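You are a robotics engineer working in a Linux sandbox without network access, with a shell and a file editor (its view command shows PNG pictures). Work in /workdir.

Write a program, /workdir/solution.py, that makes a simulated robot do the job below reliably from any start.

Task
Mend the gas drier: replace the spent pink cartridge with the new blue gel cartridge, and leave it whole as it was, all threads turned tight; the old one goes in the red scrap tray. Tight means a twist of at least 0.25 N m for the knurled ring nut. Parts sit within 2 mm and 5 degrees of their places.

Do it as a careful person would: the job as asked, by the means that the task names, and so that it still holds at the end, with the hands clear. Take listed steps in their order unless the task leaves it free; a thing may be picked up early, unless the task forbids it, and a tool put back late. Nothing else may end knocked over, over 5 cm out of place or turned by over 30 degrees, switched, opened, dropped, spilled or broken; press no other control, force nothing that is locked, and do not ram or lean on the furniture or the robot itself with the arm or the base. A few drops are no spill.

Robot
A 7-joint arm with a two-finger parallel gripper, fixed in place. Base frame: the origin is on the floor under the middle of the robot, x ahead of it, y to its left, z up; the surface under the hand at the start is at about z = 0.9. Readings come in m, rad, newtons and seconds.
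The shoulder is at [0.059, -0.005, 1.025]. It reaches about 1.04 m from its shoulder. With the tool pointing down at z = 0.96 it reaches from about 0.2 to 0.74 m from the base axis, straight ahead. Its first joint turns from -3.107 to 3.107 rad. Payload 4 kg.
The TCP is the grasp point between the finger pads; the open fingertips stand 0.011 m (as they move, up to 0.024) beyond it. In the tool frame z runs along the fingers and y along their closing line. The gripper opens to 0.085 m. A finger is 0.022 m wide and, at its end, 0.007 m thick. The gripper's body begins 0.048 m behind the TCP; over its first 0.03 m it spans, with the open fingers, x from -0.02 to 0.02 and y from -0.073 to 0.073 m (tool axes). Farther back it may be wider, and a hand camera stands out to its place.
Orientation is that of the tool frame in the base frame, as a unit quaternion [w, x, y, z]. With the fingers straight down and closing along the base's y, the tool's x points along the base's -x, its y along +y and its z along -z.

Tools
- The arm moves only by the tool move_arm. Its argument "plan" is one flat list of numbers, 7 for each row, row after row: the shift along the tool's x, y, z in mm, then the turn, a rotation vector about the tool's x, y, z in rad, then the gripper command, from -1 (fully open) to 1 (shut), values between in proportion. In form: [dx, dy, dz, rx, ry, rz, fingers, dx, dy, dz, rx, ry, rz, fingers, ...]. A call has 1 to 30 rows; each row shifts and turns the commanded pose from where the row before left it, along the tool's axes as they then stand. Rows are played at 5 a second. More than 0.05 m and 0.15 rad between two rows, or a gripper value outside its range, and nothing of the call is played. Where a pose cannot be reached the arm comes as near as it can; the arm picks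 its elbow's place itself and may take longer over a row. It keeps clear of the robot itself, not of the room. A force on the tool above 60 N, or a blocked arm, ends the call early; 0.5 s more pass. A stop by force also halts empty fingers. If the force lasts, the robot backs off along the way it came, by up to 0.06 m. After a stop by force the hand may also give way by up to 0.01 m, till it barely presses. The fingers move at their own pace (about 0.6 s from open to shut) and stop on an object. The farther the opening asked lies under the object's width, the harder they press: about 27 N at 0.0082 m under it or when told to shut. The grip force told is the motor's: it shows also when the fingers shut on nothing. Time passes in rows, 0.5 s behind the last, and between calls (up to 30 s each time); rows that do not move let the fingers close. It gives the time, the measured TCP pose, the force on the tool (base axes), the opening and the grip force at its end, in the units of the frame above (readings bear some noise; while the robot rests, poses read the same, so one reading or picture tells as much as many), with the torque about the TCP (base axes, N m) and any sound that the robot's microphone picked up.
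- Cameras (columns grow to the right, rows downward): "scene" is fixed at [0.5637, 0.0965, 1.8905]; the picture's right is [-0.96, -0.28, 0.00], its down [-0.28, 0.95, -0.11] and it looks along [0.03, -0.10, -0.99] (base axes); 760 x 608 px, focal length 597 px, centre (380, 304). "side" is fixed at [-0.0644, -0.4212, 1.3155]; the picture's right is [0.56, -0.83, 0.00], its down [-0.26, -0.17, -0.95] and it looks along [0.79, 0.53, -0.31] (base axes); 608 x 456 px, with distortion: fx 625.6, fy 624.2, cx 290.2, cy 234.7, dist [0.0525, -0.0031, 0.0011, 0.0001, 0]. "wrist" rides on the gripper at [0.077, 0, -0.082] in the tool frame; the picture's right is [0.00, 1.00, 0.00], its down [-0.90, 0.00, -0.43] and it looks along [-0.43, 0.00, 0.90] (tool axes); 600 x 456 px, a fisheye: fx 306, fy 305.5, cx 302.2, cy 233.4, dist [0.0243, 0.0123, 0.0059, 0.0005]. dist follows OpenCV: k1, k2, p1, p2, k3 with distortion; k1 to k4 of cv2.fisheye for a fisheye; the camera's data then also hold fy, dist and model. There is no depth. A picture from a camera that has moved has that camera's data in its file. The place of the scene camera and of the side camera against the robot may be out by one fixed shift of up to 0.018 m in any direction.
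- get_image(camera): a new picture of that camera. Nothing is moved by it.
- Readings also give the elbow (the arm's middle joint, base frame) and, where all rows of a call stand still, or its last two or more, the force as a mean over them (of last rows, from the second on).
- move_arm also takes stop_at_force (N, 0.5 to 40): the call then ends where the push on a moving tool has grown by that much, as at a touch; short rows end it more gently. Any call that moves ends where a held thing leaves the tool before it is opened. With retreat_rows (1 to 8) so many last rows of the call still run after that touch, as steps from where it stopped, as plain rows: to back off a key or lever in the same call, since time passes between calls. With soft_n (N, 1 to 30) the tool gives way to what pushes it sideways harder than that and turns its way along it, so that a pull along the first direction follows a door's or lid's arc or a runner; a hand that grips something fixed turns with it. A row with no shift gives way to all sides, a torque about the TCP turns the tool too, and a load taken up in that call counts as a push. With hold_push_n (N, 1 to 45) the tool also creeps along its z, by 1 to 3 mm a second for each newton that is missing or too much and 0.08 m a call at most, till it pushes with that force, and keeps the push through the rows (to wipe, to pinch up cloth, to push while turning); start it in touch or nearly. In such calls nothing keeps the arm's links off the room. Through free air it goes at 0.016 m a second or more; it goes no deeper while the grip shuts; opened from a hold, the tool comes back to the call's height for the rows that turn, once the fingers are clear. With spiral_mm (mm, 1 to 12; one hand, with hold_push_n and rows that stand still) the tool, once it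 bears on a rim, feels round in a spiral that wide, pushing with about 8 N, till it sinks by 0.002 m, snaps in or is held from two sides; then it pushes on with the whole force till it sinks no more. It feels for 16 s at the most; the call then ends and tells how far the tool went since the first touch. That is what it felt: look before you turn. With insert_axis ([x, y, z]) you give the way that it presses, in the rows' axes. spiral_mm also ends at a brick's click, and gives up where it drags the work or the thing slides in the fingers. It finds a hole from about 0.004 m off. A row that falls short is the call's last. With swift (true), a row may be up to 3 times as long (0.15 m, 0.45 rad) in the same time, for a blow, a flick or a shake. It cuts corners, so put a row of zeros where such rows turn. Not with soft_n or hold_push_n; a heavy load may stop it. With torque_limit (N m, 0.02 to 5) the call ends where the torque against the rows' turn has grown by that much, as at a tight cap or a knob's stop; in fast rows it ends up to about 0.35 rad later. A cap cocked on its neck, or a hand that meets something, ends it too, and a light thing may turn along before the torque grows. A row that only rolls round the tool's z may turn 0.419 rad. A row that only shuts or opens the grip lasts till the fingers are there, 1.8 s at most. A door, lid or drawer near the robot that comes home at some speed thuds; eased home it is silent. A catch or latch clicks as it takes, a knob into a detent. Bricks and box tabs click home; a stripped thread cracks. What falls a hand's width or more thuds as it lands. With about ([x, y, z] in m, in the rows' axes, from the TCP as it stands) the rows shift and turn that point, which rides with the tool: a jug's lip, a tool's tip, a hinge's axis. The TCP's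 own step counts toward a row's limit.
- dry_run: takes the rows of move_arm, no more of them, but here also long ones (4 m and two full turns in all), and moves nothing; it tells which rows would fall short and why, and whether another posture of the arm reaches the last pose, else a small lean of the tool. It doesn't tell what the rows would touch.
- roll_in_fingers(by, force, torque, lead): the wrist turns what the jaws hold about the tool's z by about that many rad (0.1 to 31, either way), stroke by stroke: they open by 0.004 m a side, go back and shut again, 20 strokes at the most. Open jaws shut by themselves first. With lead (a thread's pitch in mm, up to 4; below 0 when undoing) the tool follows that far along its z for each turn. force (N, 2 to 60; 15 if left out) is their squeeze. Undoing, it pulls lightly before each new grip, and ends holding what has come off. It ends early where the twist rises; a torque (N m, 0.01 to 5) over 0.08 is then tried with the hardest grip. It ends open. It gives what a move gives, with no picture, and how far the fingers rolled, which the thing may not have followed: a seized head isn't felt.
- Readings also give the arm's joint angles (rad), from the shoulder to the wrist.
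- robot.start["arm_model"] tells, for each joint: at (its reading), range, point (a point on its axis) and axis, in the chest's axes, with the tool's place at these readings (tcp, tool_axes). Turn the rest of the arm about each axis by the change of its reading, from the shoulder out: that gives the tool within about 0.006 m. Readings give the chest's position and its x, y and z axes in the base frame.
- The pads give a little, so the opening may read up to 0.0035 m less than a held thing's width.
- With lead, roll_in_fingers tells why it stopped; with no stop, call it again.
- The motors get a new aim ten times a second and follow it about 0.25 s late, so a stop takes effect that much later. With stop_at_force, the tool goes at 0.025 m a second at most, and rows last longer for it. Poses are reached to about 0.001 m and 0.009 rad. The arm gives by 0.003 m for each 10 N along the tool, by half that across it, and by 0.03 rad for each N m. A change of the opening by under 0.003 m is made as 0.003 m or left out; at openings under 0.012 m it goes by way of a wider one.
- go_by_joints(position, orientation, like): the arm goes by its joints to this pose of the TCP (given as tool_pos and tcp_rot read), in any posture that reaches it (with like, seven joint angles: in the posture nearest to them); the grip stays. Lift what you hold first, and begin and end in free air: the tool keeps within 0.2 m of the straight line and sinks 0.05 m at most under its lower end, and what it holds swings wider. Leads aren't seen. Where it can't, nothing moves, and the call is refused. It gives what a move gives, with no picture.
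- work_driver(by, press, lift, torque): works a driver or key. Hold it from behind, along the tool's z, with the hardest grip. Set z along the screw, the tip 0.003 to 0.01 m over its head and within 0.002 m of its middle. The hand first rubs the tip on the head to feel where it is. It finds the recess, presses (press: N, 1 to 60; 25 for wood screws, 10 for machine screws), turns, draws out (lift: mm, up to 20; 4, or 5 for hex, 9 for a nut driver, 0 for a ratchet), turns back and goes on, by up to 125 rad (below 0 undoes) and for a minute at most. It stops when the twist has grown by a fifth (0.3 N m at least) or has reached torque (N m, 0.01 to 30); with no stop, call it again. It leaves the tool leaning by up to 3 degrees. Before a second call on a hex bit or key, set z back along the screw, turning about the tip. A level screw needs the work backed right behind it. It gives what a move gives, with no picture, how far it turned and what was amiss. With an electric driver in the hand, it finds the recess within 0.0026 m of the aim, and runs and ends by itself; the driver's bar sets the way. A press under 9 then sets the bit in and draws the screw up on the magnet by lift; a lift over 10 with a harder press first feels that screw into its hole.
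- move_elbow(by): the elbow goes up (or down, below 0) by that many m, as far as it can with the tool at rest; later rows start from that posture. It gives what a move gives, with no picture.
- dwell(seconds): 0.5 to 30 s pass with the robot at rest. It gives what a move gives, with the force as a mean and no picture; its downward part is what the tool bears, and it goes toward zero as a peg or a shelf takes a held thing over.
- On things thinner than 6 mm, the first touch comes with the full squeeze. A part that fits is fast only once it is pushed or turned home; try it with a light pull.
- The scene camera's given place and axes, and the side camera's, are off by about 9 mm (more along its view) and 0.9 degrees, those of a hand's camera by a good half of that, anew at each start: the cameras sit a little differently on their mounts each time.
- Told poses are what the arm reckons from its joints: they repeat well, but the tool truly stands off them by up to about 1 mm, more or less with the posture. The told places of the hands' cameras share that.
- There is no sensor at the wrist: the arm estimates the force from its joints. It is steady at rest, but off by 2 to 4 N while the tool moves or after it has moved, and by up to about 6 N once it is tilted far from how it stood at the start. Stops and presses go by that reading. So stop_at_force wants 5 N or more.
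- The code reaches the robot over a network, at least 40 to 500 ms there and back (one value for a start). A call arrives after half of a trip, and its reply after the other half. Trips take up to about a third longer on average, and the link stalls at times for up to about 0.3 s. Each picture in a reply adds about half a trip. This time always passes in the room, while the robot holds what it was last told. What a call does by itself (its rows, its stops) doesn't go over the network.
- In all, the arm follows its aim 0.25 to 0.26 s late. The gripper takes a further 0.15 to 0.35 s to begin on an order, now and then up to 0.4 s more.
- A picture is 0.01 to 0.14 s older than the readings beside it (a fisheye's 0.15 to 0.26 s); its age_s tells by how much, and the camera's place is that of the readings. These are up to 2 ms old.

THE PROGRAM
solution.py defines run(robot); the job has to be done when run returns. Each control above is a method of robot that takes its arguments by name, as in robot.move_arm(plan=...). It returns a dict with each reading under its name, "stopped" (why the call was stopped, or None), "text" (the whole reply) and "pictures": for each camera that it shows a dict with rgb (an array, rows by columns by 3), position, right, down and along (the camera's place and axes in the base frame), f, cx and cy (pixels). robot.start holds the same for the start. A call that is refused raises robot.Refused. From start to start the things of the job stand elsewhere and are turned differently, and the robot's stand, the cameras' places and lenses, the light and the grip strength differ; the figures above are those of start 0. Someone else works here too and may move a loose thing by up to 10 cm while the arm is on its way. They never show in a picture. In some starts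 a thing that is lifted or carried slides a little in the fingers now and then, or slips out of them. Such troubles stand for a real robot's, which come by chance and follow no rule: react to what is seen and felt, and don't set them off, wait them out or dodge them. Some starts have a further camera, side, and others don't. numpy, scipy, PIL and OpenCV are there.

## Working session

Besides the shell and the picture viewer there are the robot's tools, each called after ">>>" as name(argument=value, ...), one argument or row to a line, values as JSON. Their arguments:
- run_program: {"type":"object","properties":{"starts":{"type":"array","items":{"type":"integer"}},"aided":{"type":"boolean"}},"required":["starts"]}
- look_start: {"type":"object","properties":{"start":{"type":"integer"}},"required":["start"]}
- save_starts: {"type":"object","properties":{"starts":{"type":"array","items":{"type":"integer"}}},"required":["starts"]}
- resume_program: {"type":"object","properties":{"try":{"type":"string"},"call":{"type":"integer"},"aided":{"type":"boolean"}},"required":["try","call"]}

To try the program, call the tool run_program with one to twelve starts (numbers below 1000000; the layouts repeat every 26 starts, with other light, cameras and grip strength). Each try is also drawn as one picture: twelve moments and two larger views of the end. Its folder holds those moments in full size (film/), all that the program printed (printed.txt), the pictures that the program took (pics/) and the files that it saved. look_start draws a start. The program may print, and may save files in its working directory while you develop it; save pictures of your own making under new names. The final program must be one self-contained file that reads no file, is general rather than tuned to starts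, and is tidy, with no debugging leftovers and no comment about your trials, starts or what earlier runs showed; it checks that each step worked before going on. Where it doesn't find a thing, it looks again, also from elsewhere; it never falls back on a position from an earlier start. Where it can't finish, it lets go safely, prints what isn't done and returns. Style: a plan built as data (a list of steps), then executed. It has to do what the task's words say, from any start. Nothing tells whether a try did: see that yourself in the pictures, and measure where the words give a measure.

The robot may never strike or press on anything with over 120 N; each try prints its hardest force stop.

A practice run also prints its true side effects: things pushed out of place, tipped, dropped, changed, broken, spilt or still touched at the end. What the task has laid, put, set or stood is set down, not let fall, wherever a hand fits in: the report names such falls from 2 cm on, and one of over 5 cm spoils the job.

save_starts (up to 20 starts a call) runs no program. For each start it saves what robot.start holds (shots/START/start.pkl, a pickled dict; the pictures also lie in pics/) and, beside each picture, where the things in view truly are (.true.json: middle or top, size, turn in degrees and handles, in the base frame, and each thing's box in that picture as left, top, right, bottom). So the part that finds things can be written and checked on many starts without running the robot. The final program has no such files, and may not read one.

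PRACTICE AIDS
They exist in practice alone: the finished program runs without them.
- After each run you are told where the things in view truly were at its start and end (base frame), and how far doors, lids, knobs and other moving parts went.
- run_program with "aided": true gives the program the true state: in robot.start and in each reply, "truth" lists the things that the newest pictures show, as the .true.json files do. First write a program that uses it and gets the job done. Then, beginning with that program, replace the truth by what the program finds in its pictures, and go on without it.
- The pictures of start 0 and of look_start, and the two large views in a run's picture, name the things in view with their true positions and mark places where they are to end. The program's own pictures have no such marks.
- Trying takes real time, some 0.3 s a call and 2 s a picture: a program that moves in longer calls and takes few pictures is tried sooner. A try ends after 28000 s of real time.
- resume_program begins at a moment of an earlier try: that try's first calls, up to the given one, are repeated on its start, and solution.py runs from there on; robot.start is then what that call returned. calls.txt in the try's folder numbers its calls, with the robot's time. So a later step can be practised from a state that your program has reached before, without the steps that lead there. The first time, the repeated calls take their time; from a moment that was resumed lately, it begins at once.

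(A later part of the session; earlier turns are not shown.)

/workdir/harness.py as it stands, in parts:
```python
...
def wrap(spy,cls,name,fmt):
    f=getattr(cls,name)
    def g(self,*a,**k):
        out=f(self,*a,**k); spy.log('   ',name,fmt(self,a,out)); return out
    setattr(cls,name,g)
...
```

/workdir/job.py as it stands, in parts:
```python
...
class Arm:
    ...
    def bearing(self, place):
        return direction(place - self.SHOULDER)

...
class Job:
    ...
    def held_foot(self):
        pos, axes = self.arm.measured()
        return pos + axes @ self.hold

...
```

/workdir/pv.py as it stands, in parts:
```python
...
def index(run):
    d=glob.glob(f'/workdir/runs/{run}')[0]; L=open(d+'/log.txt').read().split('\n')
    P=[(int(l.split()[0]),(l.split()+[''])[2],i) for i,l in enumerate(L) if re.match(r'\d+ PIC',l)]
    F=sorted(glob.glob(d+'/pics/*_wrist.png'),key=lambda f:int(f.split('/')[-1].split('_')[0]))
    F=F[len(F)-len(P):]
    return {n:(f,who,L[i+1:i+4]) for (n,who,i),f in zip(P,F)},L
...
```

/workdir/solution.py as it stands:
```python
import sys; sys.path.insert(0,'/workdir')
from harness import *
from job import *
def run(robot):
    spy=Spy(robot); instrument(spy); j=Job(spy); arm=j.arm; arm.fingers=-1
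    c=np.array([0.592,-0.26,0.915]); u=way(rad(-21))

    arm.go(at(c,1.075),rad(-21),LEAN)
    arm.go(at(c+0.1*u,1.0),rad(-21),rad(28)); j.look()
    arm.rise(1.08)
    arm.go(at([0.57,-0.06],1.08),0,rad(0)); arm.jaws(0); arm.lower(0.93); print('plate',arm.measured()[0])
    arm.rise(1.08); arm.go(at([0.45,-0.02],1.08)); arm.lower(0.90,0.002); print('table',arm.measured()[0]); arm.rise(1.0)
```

```bash
cd /workdir && sed -n 800,1120p job.py; echo ------; cat harness.py; echo -----; cat t13.py; echo ----; cat pv.py; echo ---; cat rv.py; cat lg.py
```

```text
        arm = self.arm
        if arm.fingers > 0.9:
            arm.jaws(max(arm.reply["opening"], 0.036) + 0.016)
        self.held = None
        arm.adopt()
        arm.rise(TRAVEL)
        arm.jaws(arm.OPEN)

    def stand_at(self, foot):
        part = self.held
        if not self.set_down(foot, part.sag + 0.012):
            raise Setback("it found nothing to stand on")
        self.record(part, foot)
        self.release()

    def onto_table(self):
        for _ in range(TRIES):
            spot = self.parking_spot()
            view = self.approach(spot, 0.1)
            self.check_hold(view)
            near = apart(self.cells, spot) < 0.035
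            if view.bare(self.cells)[near].mean() > 0.97:
                return self.stand_at(spot)
            self.free &= ~near
        raise Unfinished("there is no room on the table")

    def into_tray(self):
        for short in (0.1, 0.16, 0.22):
            view = self.approach(self.tray.middle, short)
            self.check_hold(view)
            if self.note_tray(view):
                return self.stand_at(self.tray.middle)
        self.let_go()
        any(map(self.note_tray, self.scan("scrap tray", self.tray.middle)))

    def sight_drier(self):
        """Carry the part up to the drier and measure both. Tells whether the drier was seen."""
        for short in (0.07, 0.07, 0.15, 0.07):
            view = self.approach(at(self.drier, TABLE + self.held.seat), short)
            if not self.check_hold(view):
                raise Setback("it has shifted in the fingers")
            if self.see_drier(view) and short < 0.1:
                return True
            self.note_drier(view)
        return False

    def into_drier(self):
        part = self.held
        for aside in [(0, 0), (0, 0), (1, 0), (-1, 0), (0, 1), (0, -1)]:
            if not self.sight_drier():
                self.let_go()
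                return self.seek_drier()
            seat = at(self.drier, TABLE + part.seat) + 0.0015 * at(aside, 0)
            hover = self.crown()[1] - part.seat + part.sag + part.leeway + 0.003
            if self.set_down(seat, hover) and abs(self.held_foot()[2] - seat[2]) < part.leeway:
                self.record(part, None)
                return self.release()
        raise Setback("it did not go home")

    def let_go(self):
        """Set down whatever is held, where it came from or on open table, and lift the open hand clear."""
        arm, part = self.arm, self.held
        if part and part not in [*self.stack, *self.places]:
            if arm.holds(part.width):
                spot = self.parking_spot()
                arm.rise(self.carry_height(part))
                arm.go(at(spot, arm.pos[2]), self.stance(part, spot, arm.lean)[0], within=0.03)
            self.record(part, at(arm.pos, TABLE))
        if part and arm.holds(part.width):
            arm.lower(TABLE + arm.TIP, step=0.003)
        self.release()

    def transfer(self, part, site):
        """Take a part from where it is and put it in its new place, until it is seen to stand there."""
        put, goal = {"table": (self.onto_table, self.parking_spot),
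                     "tray": (self.into_tray, lambda: self.tray.middle),
                     "drier": (self.into_drier, lambda: at(self.drier, TABLE + part.seat))}[site]
        self.shunned, setback = [], False
        for _ in range(TRIES):
            try:
                if setback:
                    self.let_go()
                    self.overlook(self.arm.bearing(self.foot(part)))
                ends = self.foot(part), goal()
                self.find(part, max(rad([25, 30, 35, 40]), key=lambda lean: min(
                    0.7, *(self.stance(part, foot, lean)[1] for foot in ends))))
                if self.site(part) == site:
                    return
                if setback and part is BELL and part in self.stack:
                    self.undo_nut(1.0)
                    setback = False
                    continue
                setback = False
                self.pick(part)
                put()
            except Setback as reason:
                print(f"{part.name}: {reason}")
                setback = True
        raise Unfinished(f"the {part.name} could not be moved")

    # A part that has fallen

    def stand_up(self, part, guess):
        """Turn a fallen part, a quarter turn at a time, until it stands."""
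        for _ in range(TRIES):
            self.record(part, at(guess, TABLE))
            if not (lie := self.examine(part, guess, TRAVEL)):
                raise Setback("it is no longer there")
            centre, axis = lie
            if (abs(axis[2]) if part.reversible else axis[2]) > np.cos(rad(14)):
                foot = centre - part.height / 2 * UP
                if apart(foot, self.drier) < 0.006 and abs(foot[2] - TABLE - part.seat) < 0.006:
                    return self.record(part, None)
                level = min(0, PLATE_HEIGHT, foot[2] - TABLE, key=lambda z: max(abs(TABLE + z - foot[2]), 0.008))
                return self.record(part, at(foot, TABLE + level))
            grip = self.best_grip(part, lie)
            guess = self.turn_over(part, grip) if grip else self.roll_clear(part, lie)
        raise Unfinished(f"the {part.name} could not be stood up")

    def best_grip(self, part, lie):
        """Of the grips that the hand has room for, the one that can leave the part nearest to upright."""
        arm, posts, rated = self.arm, self.posts(part), []
        bearing = arm.bearing(lie.centre)

        def above_centre(tilt, lean):
            """How far the pads have to be over its centre, for the fingertips and the palm to be clear."""
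            low = (part.width * abs(np.sin(tilt)) + part.height * abs(np.cos(tilt))) / 2
            tip = arm.TIP * np.cos(lean) + arm.HALF_FINGER * abs(np.sin(lean))
            return max(tip + 0.003 - low, low - 0.035, 0)

        for axis in [lie.axis, -lie.axis] if part.reversible else [lie.axis]:
            tilt = np.arccos(axis[2])
            square = QUARTER * round(tilt / QUARTER)
            tilt = square if abs(tilt - square) < rad(14) else tilt
            headings = np.arange(24) * rad(15) if tilt == np.pi else [direction(axis)]
            shifts = [0, 0.015, 0.028, -0.015] if part.reversible else [0]
            for heading, shift, final_tilt, final_lean in product(headings, shifts, np.arange(3) * QUARTER,
                                                                  rad([60, 45, 25, 0])):
                turn, heading = tilt - final_tilt, bearing + wrap(heading - bearing)
                lean = final_lean - turn
                if rad(-35) < lean < rad(61):
                    first, last = above_centre(tilt, lean), above_centre(final_tilt, final_lean)
                    pos = (lie.centre + shift * axis + first * UP
                           + max(last - first * np.cos(turn), 0) * (np.cos(turn) * UP + np.sin(turn) * way(heading)))
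                    merit = self.merit(part, pos, heading, lean, posts, part.width + 0.014)
                    if merit > 0.1:
                        rated.append((merit - final_tilt, Grip(pos, heading, lean, final_lean, final_tilt)))
        return max(rated, key=lambda item: item[0])[1] if rated else None

    def turn_over(self, part, grip):
        """Take a fallen part and set it on open table as the grip allows. Returns that place."""
        arm = self.arm
        arm.go(at(grip.pos, TRAVEL), grip.heading, grip.lean)
        arm.jaws(part.width + 0.014)
        self.descend(grip.pos[2])
        arm.jaws(0)
        if not arm.holds(part.width):
            raise Setback("the fingers missed it")
        self.held = part
        self.lift()
        spot, posts = self.parking_spot(), self.posts(part)
        leans = [grip.final_lean, rad(-30)] if grip.final_tilt else [grip.final_lean]
        heading = max(arm.bearing(spot) + rad([*range(0, -130, -10), *range(10, 130, 10)]), key=lambda heading: min(
            self.merit(part, spot + 0.025 * UP, heading, lean, posts, part.width + 0.02) for lean in leans))
        arm.go(at(spot, arm.pos[2]), heading, grip.final_lean, within=0.03)
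        self.record(part, spot)
        if not arm.lower(TABLE + 0.075):
            arm.lower(TABLE + 0.015, step=0.002)
        self.release()
        return spot

    def roll_clear(self, part, lie):
        """Roll a lying part off what it rests against, with the shut fingertips on its back. Returns where to."""
        arm, posts = self.arm, self.posts(part)
        across = way(direction(lie.axis) + QUARTER)
        across = max(across, -across, key=lambda side: apart(posts, lie.centre + 0.04 * side).min())
        bearing = arm.bearing(lie.centre)
        arm.go(at(lie.centre - 0.002 * across, TRAVEL), bearing + wrap(2 * (direction(across) - bearing)) / 2, 0.0)
        arm.jaws(0)
        if arm.lower(lie.centre[2] + arm.TIP):
            arm.feel(arm.pos + 0.035 * across - 0.001 * UP, 0.004, force=15)
        arm.rise(TRAVEL)
        self.release()
        return lie.centre + 0.02 * across

    # The ring nut

    def reach_nut(self):
        """Bring the open fingers down round the nut. Returns the headings that a stroke runs between."""
        arm = self.arm
        for attempt in range(TRIES):
            def ease(heading):
                return min(0.3, *(arm.ease(at(self.drier, z), heading - turn, NUT_LEAN)
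                                  for z in (TABLE + NUT_GRIP, TRAVEL) for turn in (0, STROKE)))
            high = max(arm.bearing(self.drier) - rad(np.arange(20, 45, 5)), key=ease)
            arm.go(at(self.drier, TRAVEL + 0.005 * attempt), high - STROKE / 2, NUT_LEAN)
            if self.see_drier(self.look()):
                break
            self.seek_drier()
        else:
            raise Unfinished("the drier was not seen from close by")
        arm.go(at(self.drier, TRAVEL), step=0.01)
        if arm.lower(self.nut_point()[2]):
            raise Setback("the hand met something on the way to the nut")
        return high - STROKE, high

    def nut_point(self):
        return at(self.drier, TABLE + NUT_GRIP + PITCH * np.clip(self.undone / (2 * np.pi), 0, THREAD_TURNS))

    def grip_nut(self, heading):
        self.arm.go(self.nut_point(), heading, NUT_LEAN)
        self.arm.jaws(0)
        if not self.arm.holds(NUT_WIDTH):
            raise Setback("the fingers missed the nut")

    def turn_hand(self, by):
        """Turn the hand about the nut, following its thread. Returns the twist read."""
        arm = self.arm
        self.undone += by * arm.holds(NUT_WIDTH)
        if stopped := arm.play(self.nut_point(), arm.heading + by, NUT_LEAN, 0.01):
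            raise Setback(f"the arm was stopped ({stopped})")
        return arm.reply["wrist_torque"][2]

    def ungrip_nut(self):
        self.arm.jaws(NUT_WIDTH + 0.016)
        self.arm.adopt()

    def work_nut(self, strokes):
        """Reach for the nut and make the strokes, starting afresh after a setback."""
        for _ in range(TRIES):
            try:
                strokes(*self.reach_nut())
                return self.release()
            except Setback as reason:
                print(f"ring nut: {reason}")
                self.release()
                self.overlook(self.arm.bearing(self.drier))
        raise Unfinished("the ring nut could not be turned")

    def undo_nut(self, turns=THREAD_TURNS + 0.3):
        goal = self.undone + 2 * np.pi * turns

        def strokes(low, _):
            while self.undone < goal:
                self.grip_nut(low)
                self.turn_hand(STROKE)
                self.ungrip_nut()

        self.work_nut(strokes)

    def tighten_nut(self):
        """Turn the nut on in steps until it is tight in two strokes running.

        The twist is counted from what was read at the same place in the last few free strokes, the first
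        of them made with open fingers. Where it grows, the steps become small.
        """
        self.undone = 2 * np.pi * THREAD_TURNS
        coarse, fine = STROKE / 5, STROKE / 20

        def strokes(_, high):
            self.arm.go(self.nut_point(), high, NUT_LEAN)
            free = [[(coarse * (k + 1), self.turn_hand(-coarse)) for k in range(5)]]
            twist, tight = 0.0, 0
            while tight < 2:
                if self.undone < -3 * np.pi:
                    raise Unfinished("the ring nut does not get tight")
                self.grip_nut(high)
                step, turned, strained, readings = fine if twist > TIGHT / 2 else coarse, 0.0, 0.0, []
                while turned < STROKE - fine / 2 and strained < STROKE / 3:
                    turned += step
                    readings.append((turned, self.turn_hand(-step)))
                    twist = readings[-1][1] - np.median([np.interp(turned, *np.transpose(r)) for r in free[-3:]])
                    strained = STROKE if twist > TIGHT else strained + step if twist > TIGHT / 2 else 0.0
                    step = fine if strained else step
                self.ungrip_nut()
                if strained < STROKE / 3:
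                    free.append(readings)
                    tight = 0
                else:
                    tight = tight + 1 if turned < STROKE / 2 else 1

        self.work_nut(strokes)
        if self.undone > 2.5 * np.pi:
            raise Unfinished("the ring nut binds before it is home")

    def withdraw(self):
        """See that the cap is in its place under the bell, and take the hand away."""
        if not self.see_drier(self.look()):
            self.seek_drier()
        self.arm.rise(TABLE + 0.25)


PLAN = [
    ("look over the table", Job.survey),
    ("undo the ring nut", Job.undo_nut),
    ("take off the bell and the nut", Job.transfer, BELL, "table"),
    ("take off the dust cap", Job.transfer, CAP, "table"),
    ("put the spent cartridge in the scrap tray", Job.transfer, OLD, "tray"),
    ("put the new cartridge in the drier", Job.transfer, NEW, "drier"),
    ("put the dust cap back", Job.transfer, CAP, "drier"),
    ("put the bell and the nut back", Job.transfer, BELL, "drier"),
    ("turn the ring nut tight", Job.tighten_nut),
    ("take the hand away", Job.withdraw),
]


def run(robot):
    job = Job(robot)
    for number, (words, step, *arguments) in enumerate(PLAN):
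        try:
            step(job, *arguments)
        except (Unfinished, Setback, robot.Refused) as reason:
            print(f"Stopped: {reason}. Not done: " + "; ".join(step[0] for step in PLAN[number:]))
            try:
                job.let_go()
            except (Unfinished, Setback, robot.Refused) as reason:
                print(f"The hand is not clear: {reason}")
            return
        print(f"Done: {words}")
------
import sys; sys.path.insert(0,'/workdir')
import numpy as np, pickle, traceback, time
import job
np.set_printoptions(precision=4,suppress=True,linewidth=200)
SHORT={'gas drier base':'base','blue gel cartridge':'blue','dust cap':'cap','guard bell':'bell','knurled ring nut':'nut','spent pink cartridge':'pink'}
class Spy:
    def __init__(s,robot,hook=None):
        s.r=robot; s.start=robot.start; s.Refused=robot.Refused; s.f=open('log.txt','w'); s.n=0; s.T={}; s.hook=hook; s.pics=[]; s.job=None
        s.truth(robot.start)
    def log(s,*a): print(*a,file=s.f,flush=True)
    def truth(s,r):
        out=[]
        for t in r.get('truth',[]) or []:
            k=SHORT.get(t['name'],t['name']); v=(tuple(t.get('centre',t.get('top'))),t.get('yaw'),t.get('tilt',0))
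            if s.T.get(k)!=v: out.append(f"{k}{list(v[0])}y{v[1]}t{v[2]}"); s.T[k]=v
        return ' '.join(out)
    def who(s):
        return '>'.join([f.name for f in traceback.extract_stack() if f.filename.endswith('job.py')][1:])
    def __getattr__(s,name):
        def call(**kw):
            r=getattr(s.r,name)(**kw); s.n+=1
            if name=='get_image':
                s.log(s.n,'PIC',s.who(),s.truth(r))
            else:
                extra=[x for x in r['text'].split('\n') if 'reach' in x or 'sound' in x or 'heard' in x]
                s.log(s.n,f"t={r['t']}",s.who(),len(kw.get('plan',[]))//7,r['tool_pos'],'F',r['wrist_force'],'Tz',r['wrist_torque'][2],'o',r['opening'],r['grip_force'],r['stopped'] or '',*extra,'J',np.round(r['joint angles'],1).tolist() if name!='move_arm' or s.n%8==0 or extra else '','|',s.truth(r))
            if s.hook: s.hook(s,name,kw,r)
            return r
        return call
def wrap(spy,cls,name,fmt):
    f=getattr(cls,name)
    def g(self,*a,**k):
        out=f(self,*a,**k); spy.log('   ',name,fmt(self,a,out)); return out
    setattr(cls,name,g)
def instrument(spy):
    names={v:k for k,v in vars(job).items() if isinstance(v,job.Mark)}
    wrap(spy,job.View,'circle',lambda s,a,o:f"{names[a[0]]} guess {a[1]} -> "+(f"{o.centre} r={o.radius*1e3:.2f}" if o else 'None'))
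    for n in('find_tray','find_standing','find_drier'): wrap(spy,job.View,n,lambda s,a,o:o)
    wrap(spy,job.Job,'parking_spot',lambda s,a,o:o)
    for n in('check_hold','pick','centre_over','set_down'): wrap(spy,job.Job,n,lambda s,a,o:f"{o} foot {s.held_foot()} rel {(s.arm.axes@s.hold*1e3).round(1)} lean {np.degrees(s.arm.lean):.0f} rel heading {np.degrees(s.arm.heading-s.arm.bearing(s.arm.pos)):.0f}")
    wrap(spy,job.Job,'stroke',lambda s,a,o:f"undone {np.degrees(s.undone):.0f}")
    c=job.calibrate
    def cal(x):
        o=c(x); spy.log('    CAL',len(x),o[0].tolist(),o[1]); return o
    job.calibrate=cal
    init=job.Job.__init__
    def init2(self,robot): init(self,robot); spy.job=self
    job.Job.__init__=init2
    def pr(*a):
        spy.log('PRINT',*a)
        if not a[0].startswith('Done') or 'away' in a[0]: print(*a)
        j=spy.job; pickle.dump({k:v for k,v in vars(j).items() if k not in('robot','arm')},open(f'state_{spy.n}.pkl','wb')) if a[0].startswith('Done') else None
    job.print=pr
def run(robot,hook=None):
    spy=Spy(robot,hook); instrument(spy); t=time.process_time()
    job.run(spy); spy.log('END cpu',time.process_time()-t,spy.T)
def resumed(robot,run,n):
    spy=Spy(robot); instrument(spy); j=job.Job(spy)
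    vars(j).update(pickle.load(open(f'/workdir/runs/{run}/state_{n}.pkl','rb')))
    j.arm.fingers=1.0 if robot.start['grip_force']>8 else 1-2*min(robot.start['opening'],0.085)/0.085
    return spy,j
-----
import pv,job,numpy as np,re,glob,time
from job import *
np.set_printoptions(precision=3,suppress=True,linewidth=200)
for run in ['012_start1','012_start21']+[f'013_start{s}' for s in (5,100,101,102,103,104,105,106)]:
    I,L=pv.index(run); m=pv.mount(L); T={}; out=[]; tr=[]
    txt='\n'.join(L); tray=np.array(eval(re.search(r'scrap(\[.*?\])',txt).group(1))); ty=float(re.search(r'scrap\[.*?\]y(\S+?)t',txt).group(1))
    step=0
    for l in L:
        if l.startswith('PRINT Done'): step+=1
        for k,c,y in re.findall(r'(\w+)(\[[^\]]*\])y(\S+?)t',l): T[k]=(np.array(eval(c)),float(y))
        mm=re.match(r'(\d+) PIC (\S*)',l)
        if not mm: continue
        n,who=int(mm.group(1)),mm.group(2); v=View(pv.load(I[n][0]),m)
        if (step==2 and 'pick>see' in who and T['nut'][0][2]>0.94) or (step==7 and who=='transfer>see>look'):
            o=v.circle(KNURL,at(T['nut'][0],0.966),0.004,(0.94,1.06)); out.append(o and round(float(o.radius)*1e3,1))
        if 'map_table' in who or 'into_tray' in who or (step==4 and who=='transfer>see>look'):
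            t=v.find_tray(); tr.append(t and (round(float(apart(t.middle,tray))*1e3),round(float(np.degrees(wrap(2*(t.turn-rad(ty)))/2)))))
        if 'map_table' in who:
            f=v.find_standing(NEW); d=v.find_drier(DISC,0.129); tr.append(('B',None if f is None else round(float(apart(f,T['blue'][0]))*1e3),'D',d and round(float(np.degrees(wrap(d.turn-rad(T['base'][1]))))),[p.name for p in (OLD,CAP,BELL) if v.find_standing(p) is not None]))
    print(run[4:],'knurl',out,'tray',tr)
----
import sys,re,glob,cv2,json,numpy as np
def index(run):
    d=glob.glob(f'/workdir/runs/{run}')[0]; L=open(d+'/log.txt').read().split('\n')
    P=[(int(l.split()[0]),(l.split()+[''])[2],i) for i,l in enumerate(L) if re.match(r'\d+ PIC',l)]
    F=sorted(glob.glob(d+'/pics/*_wrist.png'),key=lambda f:int(f.split('/')[-1].split('_')[0]))
    F=F[len(F)-len(P):]
    return {n:(f,who,L[i+1:i+4]) for (n,who,i),f in zip(P,F)},L
def load(f):
    d=json.load(open(f[:-4]+'.json')); d['rgb']=cv2.imread(f)[:,:,::-1].copy(); return d
def mount(L):
    l=[x for x in L if 'CAL' in x][-1]; return np.array(eval(l[l.index('['):l.index(']')+1]))
if __name__=='__main__':
    # pv.py cols scale crop run:n,n,n ...
    cols,s=int(sys.argv[1]),float(sys.argv[2]); crop=None if sys.argv[3]=='-' else list(map(int,sys.argv[3].split(','))); ims=[]
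    for a in sys.argv[4:]:
        run,ns=a.split(':'); I,_=index(run)
        for n in map(int,ns.split(',')):
            im=cv2.imread(I[n][0])
            if crop: im=im[crop[1]:crop[3],crop[0]:crop[2]]
            im=cv2.resize(im,None,fx=s,fy=s,interpolation=cv2.INTER_CUBIC if s>1 else cv2.INTER_AREA); cv2.putText(im,f"{run.split('start')[-1]}:{n}",(3,15),0,0.5,(0,255,255),1); ims.append(im)
    while len(ims)%cols: ims.append(ims[0]*0)
    cv2.imwrite('/workdir/v/m.png',np.vstack([np.hstack(ims[i:i+cols]) for i in range(0,len(ims),cols)]))
---
import pickle,glob,sys,cv2,numpy as np,job
NAME={'bell with nut':'guard bell','dust cap':'dust cap','spent cartridge':'spent pink cartridge','new cartridge':'blue gel cartridge'}
def recs(pat='016_*'):
    for d in sorted(glob.glob(f'/workdir/runs/{pat}')):
        for r in pickle.load(open(d+'/rec.pkl','rb')):
            r['s']=d.split('start')[1]; t=[t for t in r['truth'] if t['name']==NAME[r['part']]]; r['t']=t[0] if t else None; r['view']=job.View(r['pic'],r['mount']); yield r
def crop(r,half=0.07,cell=0.0007):
    im=r['view'].colours(job.grid(np.array(r['t']['centre']),half,cell)); im=(255*np.clip(im/np.percentile(im,99),0,1)**0.7).astype(np.uint8)[:,:,::-1].copy()
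    cv2.putText(im,f"{r['s']} t{r['t'].get('tilt',0)} y{r['t']['yaw']:.0f}",(3,12),0,0.4,(0,255,255),1); return im
if __name__=='__main__':
    R=[r for r in recs() if r['tag']=='near' and r['t'] and r['part']!='bell with nut'][::2]
    print(R[1]['t']); ims=[crop(r) for r in R]
    while len(ims)%5: ims.append(ims[0]*0)
    cv2.imwrite('v/m.png',np.vstack([np.hstack(ims[i:i+5]) for i in range(0,len(ims),5)]))
import sys,re,glob
# lg.py run from to [filter]
L=open(glob.glob(f'runs/{sys.argv[1]}')[0]+'/log.txt').read().split('\n'); a,b=int(sys.argv[2]),int(sys.argv[3]); n=0
for l in L:
    m=re.match(r'(\d+) ',l)
    if m: n=int(m.group(1))
    if a<=n<=b and 'parking_spot' not in l and (len(sys.argv)<5 or re.search(sys.argv[4],l)):
        l=re.sub(r'stopped in row (\d+): the force.*?got',r'FORCE@\1',l); l=l.replace('transfer>','').replace('>go>play','').replace('>play','').replace('out of reach, approached as far as the arm can','OOR').replace(', ',' ')
        print(re.sub(r'(?<![0-9])0\.','.',l)[:260])
```

```bash
cd /workdir && grep -o -h "red scrap[^|]*" runs/013_start5/log.txt | head -2; grep -o -h "scrap[^ ]*\[[^]]*\]y[^ ]*" runs/013_start*/log.txt | sort | uniq -c | head; head -c 600 runs/013_start5/log.txt; nproc
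```

```text
red scrap tray[0.683, 0.239, 0.917]y-84.0t0 leaflet[0.866, 0.087, 1.033]y-90.0t0
red scrap tray': ((0.683, 0.239, 0.917), -84.0, 0), 'leaflet': ((0.866, 0.087, 1.033), -90.0, 0)}
      1 scrap[0.694, 0.22, 0.904]y-108.0t0
1 t=1.3 survey>jaws 1 [0.3764, 0.0038, 1.189] F [0.0, 0.0, -0.1] Tz -0.02 o 0.0851 0.0  J  | 
2 t=3.0 survey>seek_drier>scan>rise>go>play 5 [0.3767, 0.0039, 1.2555] F [1.2, -0.6, -1.7] Tz 0.02 o 0.0851 0.0  J  | 
3 t=11.4 survey>seek_drier>scan>swing 0 [0.5077, 0.005, 1.2548] F [2.1, -0.1, -3.5] Tz 0.07 o 0.0851 0.0  J [0.0, 0.0, 0.0, 1.2, -0.0, 1.4, 0.0] | 
4 PIC survey>seek_drier>scan>look 
    circle DISC guess [0.468  0.0441 1.029 ] -> [0.468  0.0446 1.029 ] r=11.82
    find_drier [0.468  0.0446 1.029 ]
5 t=14.8 survey>go>play 12 [0.4676, 0.0434, 1.1044] F [1.5, 1.1, -2.5] Tz 0.31 o 0.08512
```

```bash
cd /workdir && sed -i "s/r'scrap(\\\\\[/r'scrap(?: tray)?(\\\\[/; s/r'scrap\\\\\[/r'scrap(?: tray)?\\\\[/" t13.py && grep -n scrap t13.py && time python3 t13.py
```

```text
6:    txt='\n'.join(L); tray=np.array(eval(re.search(r'scrap(?: tray)?(\[.*?\])',txt).group(1))); ty=float(re.search(r'scrap(?: tray)?\[.*?\]y(\S+?)t',txt).group(1))Traceback (most recent call last):
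  File "/workdir/t13.py", line 19, in <module>
    f=v.find_standing(NEW); d=v.find_drier(DISC,0.129); tr.append(('B',None if f is None else round(float(apart(f,T['blue'][0]))*1e3),'D',d and round(float(np.degrees(wrap(d.turn-rad(T['base'][1]))))),[p.name for p in (OLD,CAP,BELL) if v.find_standing(p) is not None]))
                                                                                                                  ~^^^^^^^^
KeyError: 'blue'

real	0m0.786s
user	0m0.849s
sys	0m0.129s
```

```bash
cd /workdir && sed -i "s/    step=0$/    step=0; bl=np.array(eval(re.search(r'blue(\\\\[.*?\\\\])',txt).group(1))); by=float(re.search(r'base\\\\[.*?\\\\]y(\\\\S+?)t',txt).group(1))/; s/T\['blue'\]\[0\]/bl/; s/T\['base'\]\[1\]/by/" t13.py && time python3 t13.py
```

```text
start1 knurl [29.6, 29.4, 28.9] tray [(3, 0), ('B', 1, 'D', 2, []), (0, 0), (0, 0)]Traceback (most recent call last):
  File "/workdir/t13.py", line 6, in <module>
    txt='\n'.join(L); tray=np.array(eval(re.search(r'scrap(?: tray)?(\[.*?\])',txt).group(1))); ty=float(re.search(r'scrap(?: tray)?\[.*?\]y(\S+?)t',txt).group(1))
                                         ^^^^^^^^^^^^^^^^^^^^^^^^^^^^^^^^^^^^^^^^^^^^^^^^
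AttributeError: 'NoneType' object has no attribute 'group'

real	0m2.048s
user	0m2.104s
sys	0m0.145s
```

```bash
cd /workdir && sed -i "s/\['012_start1','012_start21'\]/['012_start1']/" t13.py && time python3 t13.py; ls runs | tail -30
```

```text
start1 knurl [29.6, 29.4, 28.9] tray [(3, 0), ('B', 1, 'D', 2, []), (0, 0), (0, 0)]
011_start16
011_start18
011_start19
011_start2
011_start21
011_start24
011_start3
011_start4
011_start5
011_start7
012_start1
012_start21
012_start5
013_start100
013_start101
013_start102
013_start103
013_start104
013_start105
013_start106
013_start5
014_start5
015_start21
016_start0
016_start113
016_start114
016_start16
016_start17
017_start17
018_start17Traceback (most recent call last):
  File "/workdir/t13.py", line 7, in <module>
    step=0; bl=np.array(eval(re.search(r'blue(\[.*?\])',txt).group(1))); by=float(re.search(r'base\[.*?\]y(\S+?)t',txt).group(1))
                                                                                  ^^^^^^^^^^^^^^^^^^^^^^^^^^^^^^^^^^^^^^^^^^^
AttributeError: 'NoneType' object has no attribute 'group'

real	0m1.884s
user	0m2.004s
sys	0m0.116s
```

```bash
cd /workdir && grep -c "base\[" runs/013_*/log.txt; grep -o -h "[a-z ]*base[^ ]*\[[^]]*\]y[^ ]*" runs/013_start5/log.txt | head -3; tail -1 runs/013_start5/log.txt
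```

```text
runs/013_start100/log.txt:2
runs/013_start101/log.txt:4
runs/013_start102/log.txt:5
runs/013_start103/log.txt:9
runs/013_start104/log.txt:4
runs/013_start105/log.txt:8
runs/013_start106/log.txt:10
runs/013_start5/log.txt:0
END cpu 3.6063050370000003 {'base': ((0.461, 0.063, 0.926), -61.0, 0), 'blue': ((0.47, 0.046, 0.978), 31.0, 0), 'cap': ((0.47, 0.046, 1.02), -67.0, 0), 'bell': ((0.47, 0.045, 0.993), -92.0, 0), 'nut': ((0.47, 0.046, 0.948), 32.0, 0), 'pink': ((0.684, 0.24, 0.946), -47.0, 0), 'scrap': ((0.683, 0.239, 0.904), -84.0, 0), 'red scrap tray': ((0.683, 0.239, 0.917), -84.0, 0), 'leaflet': ((0.866, 0.087, 1.033), -90.0, 0)}
```

```bash
cd /workdir && sed -i "s/by=float(re.search(r'base[^;]*$/by=eval(L[-2][L[-2].index('{'):])['base'][1]/" t13.py && sed -n 7p t13.py && time python3 t13.py 2>&1 | tail -12
```

```text
    step=0; bl=np.array(eval(re.search(r'blue(\[.*?\])',txt).group(1))); by=eval(L[-2][L[-2].index('{'):])['base'][1]
start1 knurl [29.6, 29.4, 28.9] tray [(3, 0), ('B', 1, 'D', 4, []), (0, 0), (0, 0)]
start5 knurl [30.5, 30.0, 30.5] tray [(3, 0), ('B', 1, 'D', -1, []), (1, 0), (1, 0)]
start100 knurl [30.0, 29.9, 30.4] tray [(2, 0), ('B', 1, 'D', 1, []), (2, 0), (1, 0)]
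start101 knurl [29.7, 29.7, 30.4] tray [(2, 0), ('B', 1, 'D', 2, []), (2, 0), (2, -1)]
Traceback (most recent call last):
  File "/workdir/t13.py", line 6, in <module>
    txt='\n'.join(L); tray=np.array(eval(re.search(r'scrap(?: tray)?(\[.*?\])',txt).group(1))); ty=float(re.search(r'scrap(?: tray)?\[.*?\]y(\S+?)t',txt).group(1))
                                         ^^^^^^^^^^^^^^^^^^^^^^^^^^^^^^^^^^^^^^^^^^^^^^^^
AttributeError: 'NoneType' object has no attribute 'group'
real	0m6.159s
user	0m6.147s
sys	0m0.216s
```

```bash
cd /workdir && python3 - <<'E'
s=open('harness.py').read()
a=s.index("    for n in('find_tray'"); b=s.index("    c=job.calibrate")
s=s[:a]+'''    for n in('find_tray','find_standing','find_drier'): wrap(spy,job.View,n,lambda s,a,o:o)
    wrap(spy,job.Job,'parking_spot',lambda s,a,o:o)
    for n in('check_hold','take','set_down'): wrap(spy,job.Job,n,lambda s,a,o:f"{o} foot {s.held_foot()} rel {(s.arm.axes@s.hold*1e3).round(1)} lean {np.degrees(s.arm.lean):.0f} rel heading {np.degrees(s.arm.heading-s.arm.bearing(s.arm.pos)):.0f}")
    wrap(spy,job.Job,'ungrip_nut',lambda s,a,o:f"undone {np.degrees(s.undone):.0f}")
    wrap(spy,job.Job,'examine',lambda s,a,o:f"{a[0].name} {a[1]} -> {o}")
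    wrap(spy,job.Job,'best_grip',lambda s,a,o:o and f"{o.pos} {np.degrees(o[1:]).round()}")
    wrap(spy,job.Job,'record',lambda s,a,o:f"{a[0].name} {a[1]}")
'''+s[b:]
open('harness.py','w').write(s)
E
echo "import sys; sys.path.insert(0,'/workdir'); from harness import run" > solution.py
```

```text
(no output)
```

>>> run_program(
  starts=[105,101],
  aided=true,
)

```text
start 105: the program ran to its end; ended at 973 s after 578 calls; force stops 0; side effects: none; picture: runs/019_start105/film.png
truly, at the start (base frame, m): gas drier base middle [0.483, -0.426, 0.926], turned -162.0 degrees; blue gel cartridge middle [0.318, -0.636, 0.942], turned 105.0 degrees; dust cap middle [0.464, -0.433, 1.02], turned -162.0 degrees; guard bell middle [0.464, -0.433, 0.993], turned -162.0 degrees; knurled ring nut middle [0.464, -0.433, 0.948], turned -162.0 degrees; spent pink cartridge middle [0.464, -0.433, 0.978], turned -162.0 degrees; scrap top [0.703, -0.196, 0.904], turned -132.0 degrees
truly, at the end (base frame, m): gas drier base middle [0.483, -0.417, 0.926], turned -166.0 degrees; blue gel cartridge middle [0.463, -0.422, 0.978], turned 122.0 degrees; dust cap middle [0.464, -0.422, 1.02], turned -168.0 degrees; guard bell middle [0.463, -0.423, 0.993], turned -171.0 degrees; knurled ring nut middle [0.463, -0.422, 0.949], turned -170.0 degrees; spent pink cartridge middle [0.704, -0.195, 0.946], turned -131.0 degrees; scrap top [0.703, -0.196, 0.904], turned -132.0 degrees; leaflet middle [0.685, -0.593, 1.033], turned -136.0 degrees; red scrap tray middle [0.703, -0.196, 0.917], turned -132.0 degrees
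Stopped: the ring nut does not get tight. Not done: turn the ring nut tight; take the hand away

start 101: the program ran to its end; ended at 266 s after 110 calls; force stops 0; side effects: none; picture: runs/019_start101/film.png
truly, at the start (base frame, m): gas drier base middle [0.63, -0.024, 0.926], turned -119.0 degrees; blue gel cartridge middle [0.585, -0.194, 0.942], turned -82.0 degrees; dust cap middle [0.621, -0.042, 1.02], turned -119.0 degrees; guard bell middle [0.621, -0.042, 0.993], turned -119.0 degrees; knurled ring nut middle [0.621, -0.042, 0.948], turned -119.0 degrees; spent pink cartridge middle [0.621, -0.042, 0.978], turned -119.0 degrees; scrap top [0.693, 0.22, 0.904], turned -108.0 degrees
truly, at the end (base frame, m): gas drier base middle [0.63, -0.023, 0.926], turned -119.0 degrees; blue gel cartridge middle [0.585, -0.194, 0.942], turned -82.0 degrees; dust cap middle [0.621, -0.041, 1.02], turned -119.0 degrees; guard bell middle [0.62, -0.041, 0.993], turned -119.0 degrees; knurled ring nut middle [0.62, -0.041, 0.954], turned -12.0 degrees; spent pink cartridge middle [0.621, -0.041, 0.978], turned -119.0 degrees; scrap top [0.693, 0.22, 0.904], turned -108.0 degrees; red scrap tray middle [0.693, 0.22, 0.917], turned -108.0 degrees; leaflet middle [0.989, 0.002, 1.033], turned -72.0 degrees
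Stopped: row 1 steps farther than a row can; nothing moved. Not done: take off the bell and the nut; take off the dust cap; put the spent cartridge in the scrap tray; put the new cartridge in the drier; put the dust cap back; put the bell and the nut back; turn the ring nut tight; take the hand away
```

```bash
cd /workdir && python3 lg.py 019_start101 100 112; echo; python3 lg.py 019_start105 0 600 'PRINT|record|ungrip_nut undone|take|set_down' | cut -c1-200 | tail -70
```

```text
100 t=249.5 undo_nut>work_nut>strokes>grip_nut 12 [.6181 -.0398 .9623] F [.0 .1 2.6] Tz .17 o .0739 .1  J  | 
101 t=250.9 undo_nut>work_nut>strokes>grip_nut 4 [.6203 -.0384 .9633] F [.1 1.0 2.4] Tz .07 o .0739 .1  J  | 
102 t=252.8 undo_nut>work_nut>strokes>grip_nut>jaws 1 [.6202 -.0384 .9633] F [.3 1.1 2.6] Tz .09 o .058 42.5  J  | 
103 t=256.2 undo_nut>work_nut>strokes>turn_hand 12 [.6173 -.04 .9634] F [5.3 -1.6 2.7] Tz .28 o .058 42.3  J  | nut[.62 -.041 .954]y-12.0t0
104 t=258.3 undo_nut>work_nut>strokes>ungrip_nut>jaws 1 [.6171 -.0399 .9631] F [.0 -.5 3.1] Tz .39 o .0739 .1  J [1.1 .8 1.4 2.1 1.3 -.3 -2.1] | 
    ungrip_nut undone 1200
105 t=260.7 undo_nut>work_nut>release>rise 8 [.6162 -.04 1.0781] F [-.4 -.1 2.4] Tz .19 o .0739 .0  J  | 
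106 t=261.9 undo_nut>work_nut>release>jaws 1 [.6162 -.0404 1.0782] F [-.4 .6 2.4] Tz .08 o .0848 .1  J  | 
PRINT Done: undo the ring nut
107 t=264.5 find 9 [.6172 -.0406 1.0791] F [.0 .8 3.1] Tz .22 o .0848 .0  OOR: row 5 (row 5: joint 7 at its end (1 is at the shoulder); short by .0 m and .087 rad) J [.7 1.4 2.5 1.5 1.7 -1.9 -3.1] | 
108 PIC find>see>look 
    find_tray None
    circle DISC guess [ .6199 -.0428  1.029 ] -> [ .6202 -.0424  1.029 ] r=12.12
    circle KNURL guess [ .6202 -.0424  .966 ] -> [ .6194 -.0421  .966 ] r=29.61
PRINT Stopped: row 1 steps farther than a row can; nothing moved. Not done: take off the bell and the nut; take off the dust cap; put the spent cartridge in the scrap tray; put the new cartridge in the drier; put the dust cap back; put the bell and the nut bac
109 t=265.8 let_go>release>jaws 1 [.6173 -.0404 1.0792] F [.1 .9 2.9] Tz .21 o .0848 .1  J  | 
END cpu 2.001287027 {'base': ((.63 -.023 .926) -119.0 0) 'blue': ((.585 -.194 .942) -82.0 0) 'cap': ((.621 -.041 1.02) -119.0 0) 'bell': ((.62 -.041 .993) -119.0 0) 'nut': ((.62 -.041 .954) -12.0 0) 'pink': ((.621 -.041 .978) -119.0 0) 'scrap': ((.693 .22 .904


168 t=349.2 into_tray>stand_at>set_down>lower>feel 29 [.7019 -.195 .979] F [-.3 -1.2 -1.1] Tz .37 o .03 42.0  J [-.4 .6 -.3 1.3 .2 .8 -.1] | pink[.704 -.196 .959]y-131.0t0
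169 t=350.8 into_tray>stand_at>set_down 5 [.6991 -.1931 .9786] F [.3 -.7 -1.1] Tz .12 o .03 41.8  J  | pink[.702 -.194 .958]y-131.0t0
170 t=352.1 into_tray>stand_at>set_down 4 [.7005 -.1942 .9786] F [.3 -.2 -.8] Tz .16 o .03 42.3  J  | pink[.703 -.195 .958]y-131.0t0
171 t=354.6 into_tray>stand_at>set_down>lower>feel 13 [.701 -.194 .9669] F [-.2 -1.1 2.4] Tz .24 o .03 41.6 FORCE@10 J  | pink[.703 -.195 .947]y-131.0t0
    set_down True foot [ .7044 -.1954  .9046] rel [  1.4  -.8 -57.8] lean 25 rel heading 0
    record spent cartridge [ .7035 -.1952  .904 ]
PRINT Done: put the spent cartridge in the scrap tray
185 t=378.8 pick>take>jaws 1 [.3171 -.6336 .9633] F [.7 -.7 -.1] Tz .14 o .0296 41.2  J  | 
186 PIC pick>take>look 
    take None foot [ .3185 -.6363  .9   ] rel [  .9  -.6 -58.8] lean 25 rel heading 0
191 t=388.9 into_drier>set_down 7 [.4613 -.4299 1.1039] F [.0 -.1 .1] Tz .28 o .0296 41.3  J  | blue[.463 -.432 1.083]y126.0t0
192 t=393.5 into_drier>set_down>lower>feel 20 [.4611 -.4294 1.0203] F [1.5 -.4 -.3] Tz .06 o .0296 41.5  J [-.9 .4 -.1 1.5 .1 .8 -.1] | blue[.463 -.432 1.0]y127.0t0
193 t=394.9 into_drier>set_down 4 [.4612 -.4294 1.0206] F [1.6 -.4 -.2] Tz .06 o .0296 41.4  J  | blue[.463 -.432 1.0]y126.0t0
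194 t=396.2 into_drier>set_down 4 [.4612 -.4294 1.0205] F [1.5 -.4 -.3] Tz .06 o .0296 41.5  J  | 
195 t=399.7 into_drier>set_down>lower>feel 18 [.4622 -.4302 .9992] F [.2 -1.3 1.9] Tz -.14 o .0296 41.3 FORCE@15 J  | blue[.464 -.432 .979]y126.0t0
    set_down True foot [ .465  -.4324  .9365] rel [  1.3  -.7 -58.2] lean 25 rel heading 0
    record new cartridge None
PRINT Done: put the new cartridge in the drier
209 t=423.1 pick>take>jaws 1 [.2968 -.4346 .9299] F [.8 -.1 .9] Tz .12 o .0351 42.0  J  | 
210 PIC pick>take>look 
    take None foot [ .2967 -.438   .9   ] rel [  .2  -1.1 -25.4] lean 25 rel heading -35
215 t=433.3 into_drier>set_down 7 [.4615 -.4288 1.0795] F [1.4 -1.4 .0] Tz -.03 o .0351 41.9  J  | cap[.464 -.432 1.058]y-161.0t0
216 t=435.5 into_drier>set_down>lower>feel 8 [.4615 -.4289 1.0584] F [.2 -1.1 1.5] Tz .38 o .0351 41.9  J [-.9 .4 -.1 1.5 .0 .9 -.0] | cap[.464 -.432 1.038]y-161.0t0
217 t=436.8 into_drier>set_down 4 [.4615 -.4289 1.0584] F [.1 -1.2 1.5] Tz .39 o .0351 41.5  J  | 
218 t=438.2 into_drier>set_down 4 [.4615 -.4289 1.0584] F [.2 -1.1 1.5] Tz .39 o .0351 41.7  J  | 
219 t=441.4 into_drier>set_down>lower>feel 15 [.4624 -.4293 1.0411] F [-.1 -.2 1.7] Tz .28 o .0351 41.7 FORCE@13 J  | blue[.464 -.432 .979]y127.0t0 cap[.465 -.432 1.02]y-161.0t0
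    set_down True foot [ .4653 -.4317  1.0109] rel [  1.5  -.9 -25.7] lean 25 rel heading 0
    record dust cap None
PRINT Done: put the dust cap back
233 t=462.4 pick>take>jaws 1 [.4132 -.2902 .9687] F [-.7 -1.8 .6] Tz .08 o .0417 41.7  J  | bell[.414 -.292 .945]y176.0t0
    take None foot [ .4143 -.2919  .9   ] rel [  .1   .2 -64.2] lean 25 rel heading -25
238 t=472.0 into_drier>set_down 7 [.4633 -.4296 1.1598] F [1.7 1.1 -.1] Tz -.2 o .0417 41.1  J  | bell[.465 -.431 1.136]y-167.0t0 nut[.465 -.432 1.091]y-58.0t0
239 t=474.4 into_drier>set_down>lower>feel 9 [.4636 -.4299 1.1332] F [.6 -.2 .3] Tz .25 o .0417 41.6  J  | bell[.465 -.432 1.109]y-167.0t0 nut[.465 -.432 1.064]y-58.0t0
240 t=475.7 into_drier>set_down 4 [.4625 -.4302 1.133] F [.6 -.2 .4] Tz .26 o .0417 41.5  J [-.9 .4 -.2 1.2 .1 1.1 -.1] | bell[.464 -.432 1.109]y-167.0t0 nut[.464 -.432 1.064]y-58.0t0
241 t=477.1 into_drier>set_down 4 [.4635 -.429 1.1325] F [1.2 -1.5 -1.2] Tz .15 o .0417 41.9  J  | bell[.465 -.431 1.109]y-167.0t0 nut[.465 -.431 1.064]y-58.0t0
242 t=483.6 into_drier>set_down>lower>feel 30 [.4642 -.4304 1.0752] F [.2 -1.5 -1.5] Tz .28 o .0417 41.3  J  | blue[.464 -.432 .979]y127.0t0 cap[.465 -.432 1.02]y-163.0t0 bell[.466 -.432 1.051]y-167.0
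243 t=490.2 into_drier>set_down>lower>feel 30 [.4637 -.4309 1.0164] F [-1.8 -.2 -.4] Tz .12 o .0417 42.1  J  | blue[.464 -.432 .978]y127.0t0 cap[.465 -.432 1.02]y-164.0t0 bell[.465 -.433 .993]y-167.0t
244 t=491.5 into_drier>set_down>lower>feel 11 [.4635 -.4306 1.0164] F [-.3 .6 -.6] Tz .11 o .0417 41.2 FORCE@4 J  | bell[.465 -.432 .993]y-167.0t0
    set_down True foot [ .4653 -.432   .9455] rel [  .3   .1 -66.3] lean 25 rel heading -0
    record bell with nut None
PRINT Done: put the bell and the nut back
    ungrip_nut undone 1020
    ungrip_nut undone 960
    ungrip_nut undone 900
    ungrip_nut undone 840
    ungrip_nut undone 780
    ungrip_nut undone 720
    ungrip_nut undone 660
    ungrip_nut undone 600
    ungrip_nut undone 540
    ungrip_nut undone 480
    ungrip_nut undone 420
    ungrip_nut undone 360
    ungrip_nut undone 300
    ungrip_nut undone 240
    ungrip_nut undone 180
    ungrip_nut undone 120
    ungrip_nut undone 60
    ungrip_nut undone -0
    ungrip_nut undone -60
    ungrip_nut undone -120
    ungrip_nut undone -180
    ungrip_nut undone -240
    ungrip_nut undone -300
    ungrip_nut undone -360
    ungrip_nut undone -420
    ungrip_nut undone -480
    ungrip_nut undone -513
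    ungrip_nut undone -573
PRINT Stopped: the ring nut does not get tight. Not done: turn the ring nut tight; take the hand away
```

```bash
cd /workdir && cat > tw.py <<'E'
import sys,re,glob
L=open(f'runs/{sys.argv[1]}/log.txt').read().split('\n'); row=[]; nut=base=''
for l in L:
    m=re.search(r'nut\[([^\]]*)\]y(\S+?)t(\d+)',l)
    if m: nut=f"z{m.group(1).split(',')[2][2:]} y{m.group(2)} t{m.group(3)}"
    m=re.search(r'base\[([^\]]*)\]y(\S+?)t',l)
    if m: base=f"[{m.group(1)[:14]}] {m.group(2)}"
    if 'tighten_nut' in l and 'turn_hand' in l: row.append(re.search(r'Tz (\S+)',l).group(1)); F=re.search(r'F (\[.*?\])',l).group(1)
    if 'tighten_nut' in l and 'grip_nut>jaws' in l and 'ungrip' not in l: row.append('['+re.search(r'Tz (\S+)',l).group(1)+']')
    if 'ungrip_nut undone' in l and row: print(l.split()[-1],' '.join(row),F,'|',nut,base); row=[]
E
python3 tw.py 019_start105; grep -n "def undo_nut" -A28 job_v2.py | head -70; grep -n "swing\|overlook" job_v2.py
```

```text
1020 0.16 0.23 0.08 0.21 0.16 [-0.04] -0.13 0.38 0.09 -0.08 0.28 [-0.9, -0.1, 0.8] | z.954 y-118.0 t0 
960 [0.06] 0.07 0.16 0.2 0.12 -0.02 [1.0, -1.6, 1.8] | z.953 y-177.0 t0 
900 [0.13] 0.1 -0.05 0.07 0.05 0.01 [-2.5, -1.2, 2.5] | z.953 y125.0 t0 
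840 [0.0] 0.16 0.07 0.13 0.09 0.07 [-0.7, -0.3, 5.7] | z.953 y66.0 t0 
780 [0.03] 0.04 -0.06 0.19 -0.05 -0.2 [-0.1, -2.3, 2.8] | z.952 y7.0 t0 
720 [-0.08] 0.05 0.32 0.09 0.16 0.13 0.07 0.03 0.11 0.16 0.01 0.0 -0.16 -0.06 -0.08 [0.1, -0.9, 0.7] | z.952 y-52.0 t0 
660 [-0.32] 0.01 -0.11 0.27 0.14 0.13 [-2.1, -2.3, 3.9] | z.952 y-110.0 t0 
600 [0.1] 0.2 0.02 -0.06 -0.03 -0.24 [-1.7, -2.7, 2.8] | z.951 y-169.0 t0 
540 [0.08] 0.23 0.2 0.18 0.09 -0.11 [-3.5, -3.1, 0.6] | z.951 y131.0 t0 
480 [0.15] 0.14 -0.02 -0.01 -0.01 -0.01 [-2.4, -3.1, 3.9] | z.951 y117.0 t0 
420 [-0.07] 0.08 0.01 0.0 0.0 0.0 [-2.6, -2.3, 0.4] | z.951 y104.0 t0 
360 [0.12] 0.24 0.23 0.25 0.24 0.25 [-3.1, -2.1, 3.8] | z.951 y89.0 t0 
300 [0.3] 0.21 0.1 0.22 -0.12 -0.06 -0.16 -0.13 -0.13 -0.07 -0.16 -0.15 -0.11 0.0 -0.24 0.11 0.19 0.2 0.12 0.01 -0.01 [-2.4, -23.8, 23.3] | z.951 y73.0 t0 [0.483, -0.425,] -162.0
240 [-0.27] -0.03 0.16 0.16 0.17 0.17 [-4.0, 3.4, -4.4] | z.951 y57.0 t0 [0.483, -0.425,] -162.0
180 [-0.01] 0.02 0.13 0.13 0.14 0.14 [-2.2, -3.8, 1.5] | z.951 y42.0 t0 [0.483, -0.425,] -162.0
120 [0.32] -0.07 -0.18 -0.18 -0.19 -0.18 [-2.6, 0.8, 0.1] | z.95 y27.0 t0 [0.483, -0.425,] -162.0
60 [0.12] 0.0 -0.14 -0.14 -0.14 -0.14 [-2.9, -1.9, 3.2] | z.95 y13.0 t0 [0.483, -0.425,] -162.0
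-0 [0.07] 0.01 0.06 0.07 0.06 0.06 [-2.5, -1.6, 0.0] | z.95 y-1.0 t0 [0.483, -0.425,] -162.0
-60 [0.39] 0.28 0.05 0.14 0.12 0.11 -0.04 -0.01 0.01 0.21 0.15 0.07 0.14 0.26 0.23 0.24 0.11 0.15 [-1.5, -21.8, 17.9] | z.95 y-17.0 t0 [0.482, -0.423,] -163.0
-120 [0.09] 0.14 -0.06 0.12 0.14 0.02 0.14 0.1 0.14 -0.01 0.07 0.1 0.25 0.22 0.15 0.14 -0.03 0.01 0.07 -0.04 -0.15 [-4.2, -14.7, 9.8] | z.95 y-32.0 t0 [0.483, -0.42, ] -165.0
-180 [0.21] 0.02 -0.2 -0.18 -0.2 -0.11 [-1.5, -2.1, 0.0] | z.95 y-50.0 t0 [0.483, -0.42, ] -165.0
-240 [0.08] -0.03 0.13 0.12 0.07 0.12 [1.9, -2.6, 2.8] | z.95 y-67.0 t0 [0.483, -0.42, ] -165.0
-300 [-0.01] 0.12 0.28 0.27 0.24 0.27 0.2 0.24 0.2 [-2.7, -9.4, 5.9] | z.95 y-84.0 t0 [0.483, -0.419,] -165.0
-360 [-0.04] -0.22 0.08 0.06 -0.07 0.01 0.11 0.13 0.12 0.1 0.13 0.05 0.04 0.01 0.01 0.02 -0.01 -0.02 -0.02 -0.09 0.0 [-3.6, -22.7, 19.9] | z.95 y-100.0 t0 [0.483, -0.418,] -165.0
-420 [-0.01] 0.04 0.06 0.07 0.02 0.06 [3.2, 1.9, -4.6] | z.95 y-118.0 t0 [0.483, -0.418,] -165.0
-480 [0.02] 0.1 -0.07 -0.03 -0.05 -0.03 [-0.4, -4.5, 4.7] | z.95 y-136.0 t0 [0.483, -0.418,] -166.0
-513 [0.16] 0.29 0.33 0.38 0.37 0.4 [-2.1, -5.5, 6.9] | z.949 y-154.0 t0 [0.483, -0.418,] -166.0
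-573 [0.11] -0.01 0.06 0.05 0.25 0.22 -0.03 0.03 0.02 0.05 0.03 0.01 0.06 0.0 -0.03 0.01 -0.03 0.04 -0.03 -0.06 -0.03 [-0.3, -23.8, 19.2] | z.949 y-170.0 t0 [0.483, -0.417,] -166.0
738:    def undo_nut(self, turns=THREAD_TURNS + 0.3):
739-        goal = self.undone + 2 * np.pi * turns
740-        for _ in range(TRIES):
741-            try:
742-                start, end = self.reach_nut(1)
743-                while self.undone < goal:
744-                    if stopped := self.stroke(start, end):
745-                        raise Setback(f"the arm was stopped ({stopped})")
746-                return self.release()
747-            except Setback as setback:
748-                print(f"ring nut: {setback}")
749-                self.release()
750-        raise Unfinished("the ring nut could not be undone")
751-
752-    def tighten_nut(self):
753-        self.undone = 2 * np.pi * THREAD_TURNS
754-        for _ in range(TRIES):
755-            try:
756-                start, end = self.reach_nut(-1)
757-                stops = 0
758-                while stops < 2:
759-                    if self.undone < -3 * np.pi:
760-                        raise Unfinished("the ring nut does not get tight")
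761-                    before = self.undone
762-                    stopped = self.stroke(start, end, 0.13 if self.undone > 1.5 else 0.05, torque_limit=TIGHT)
763-                    stops = (stops + 1 if before - self.undone < rad(20) else 1) if stopped else 0
764-                if self.undone > np.pi:
765-                    raise Unfinished("the ring nut binds before it is home")
766-                return self.release()
19:LOOKOUT = TABLE + 0.35      # and from here the camera overlooks the table
335:        swing = np.array([heading - self.heading, lean - self.lean])
336:        count = int(np.ceil(max(np.linalg.norm(pos - self.pos) / step, np.linalg.norm(swing) / turn, 0.5)))
340:            next_axes = attitude(*([self.heading, self.lean] + share * swing))
365:    def swing(self, pos, heading, lean):
419:            arm.swing(place, arm.stance(place, [LOOKOUT], LEAN)[0], LEAN)
```

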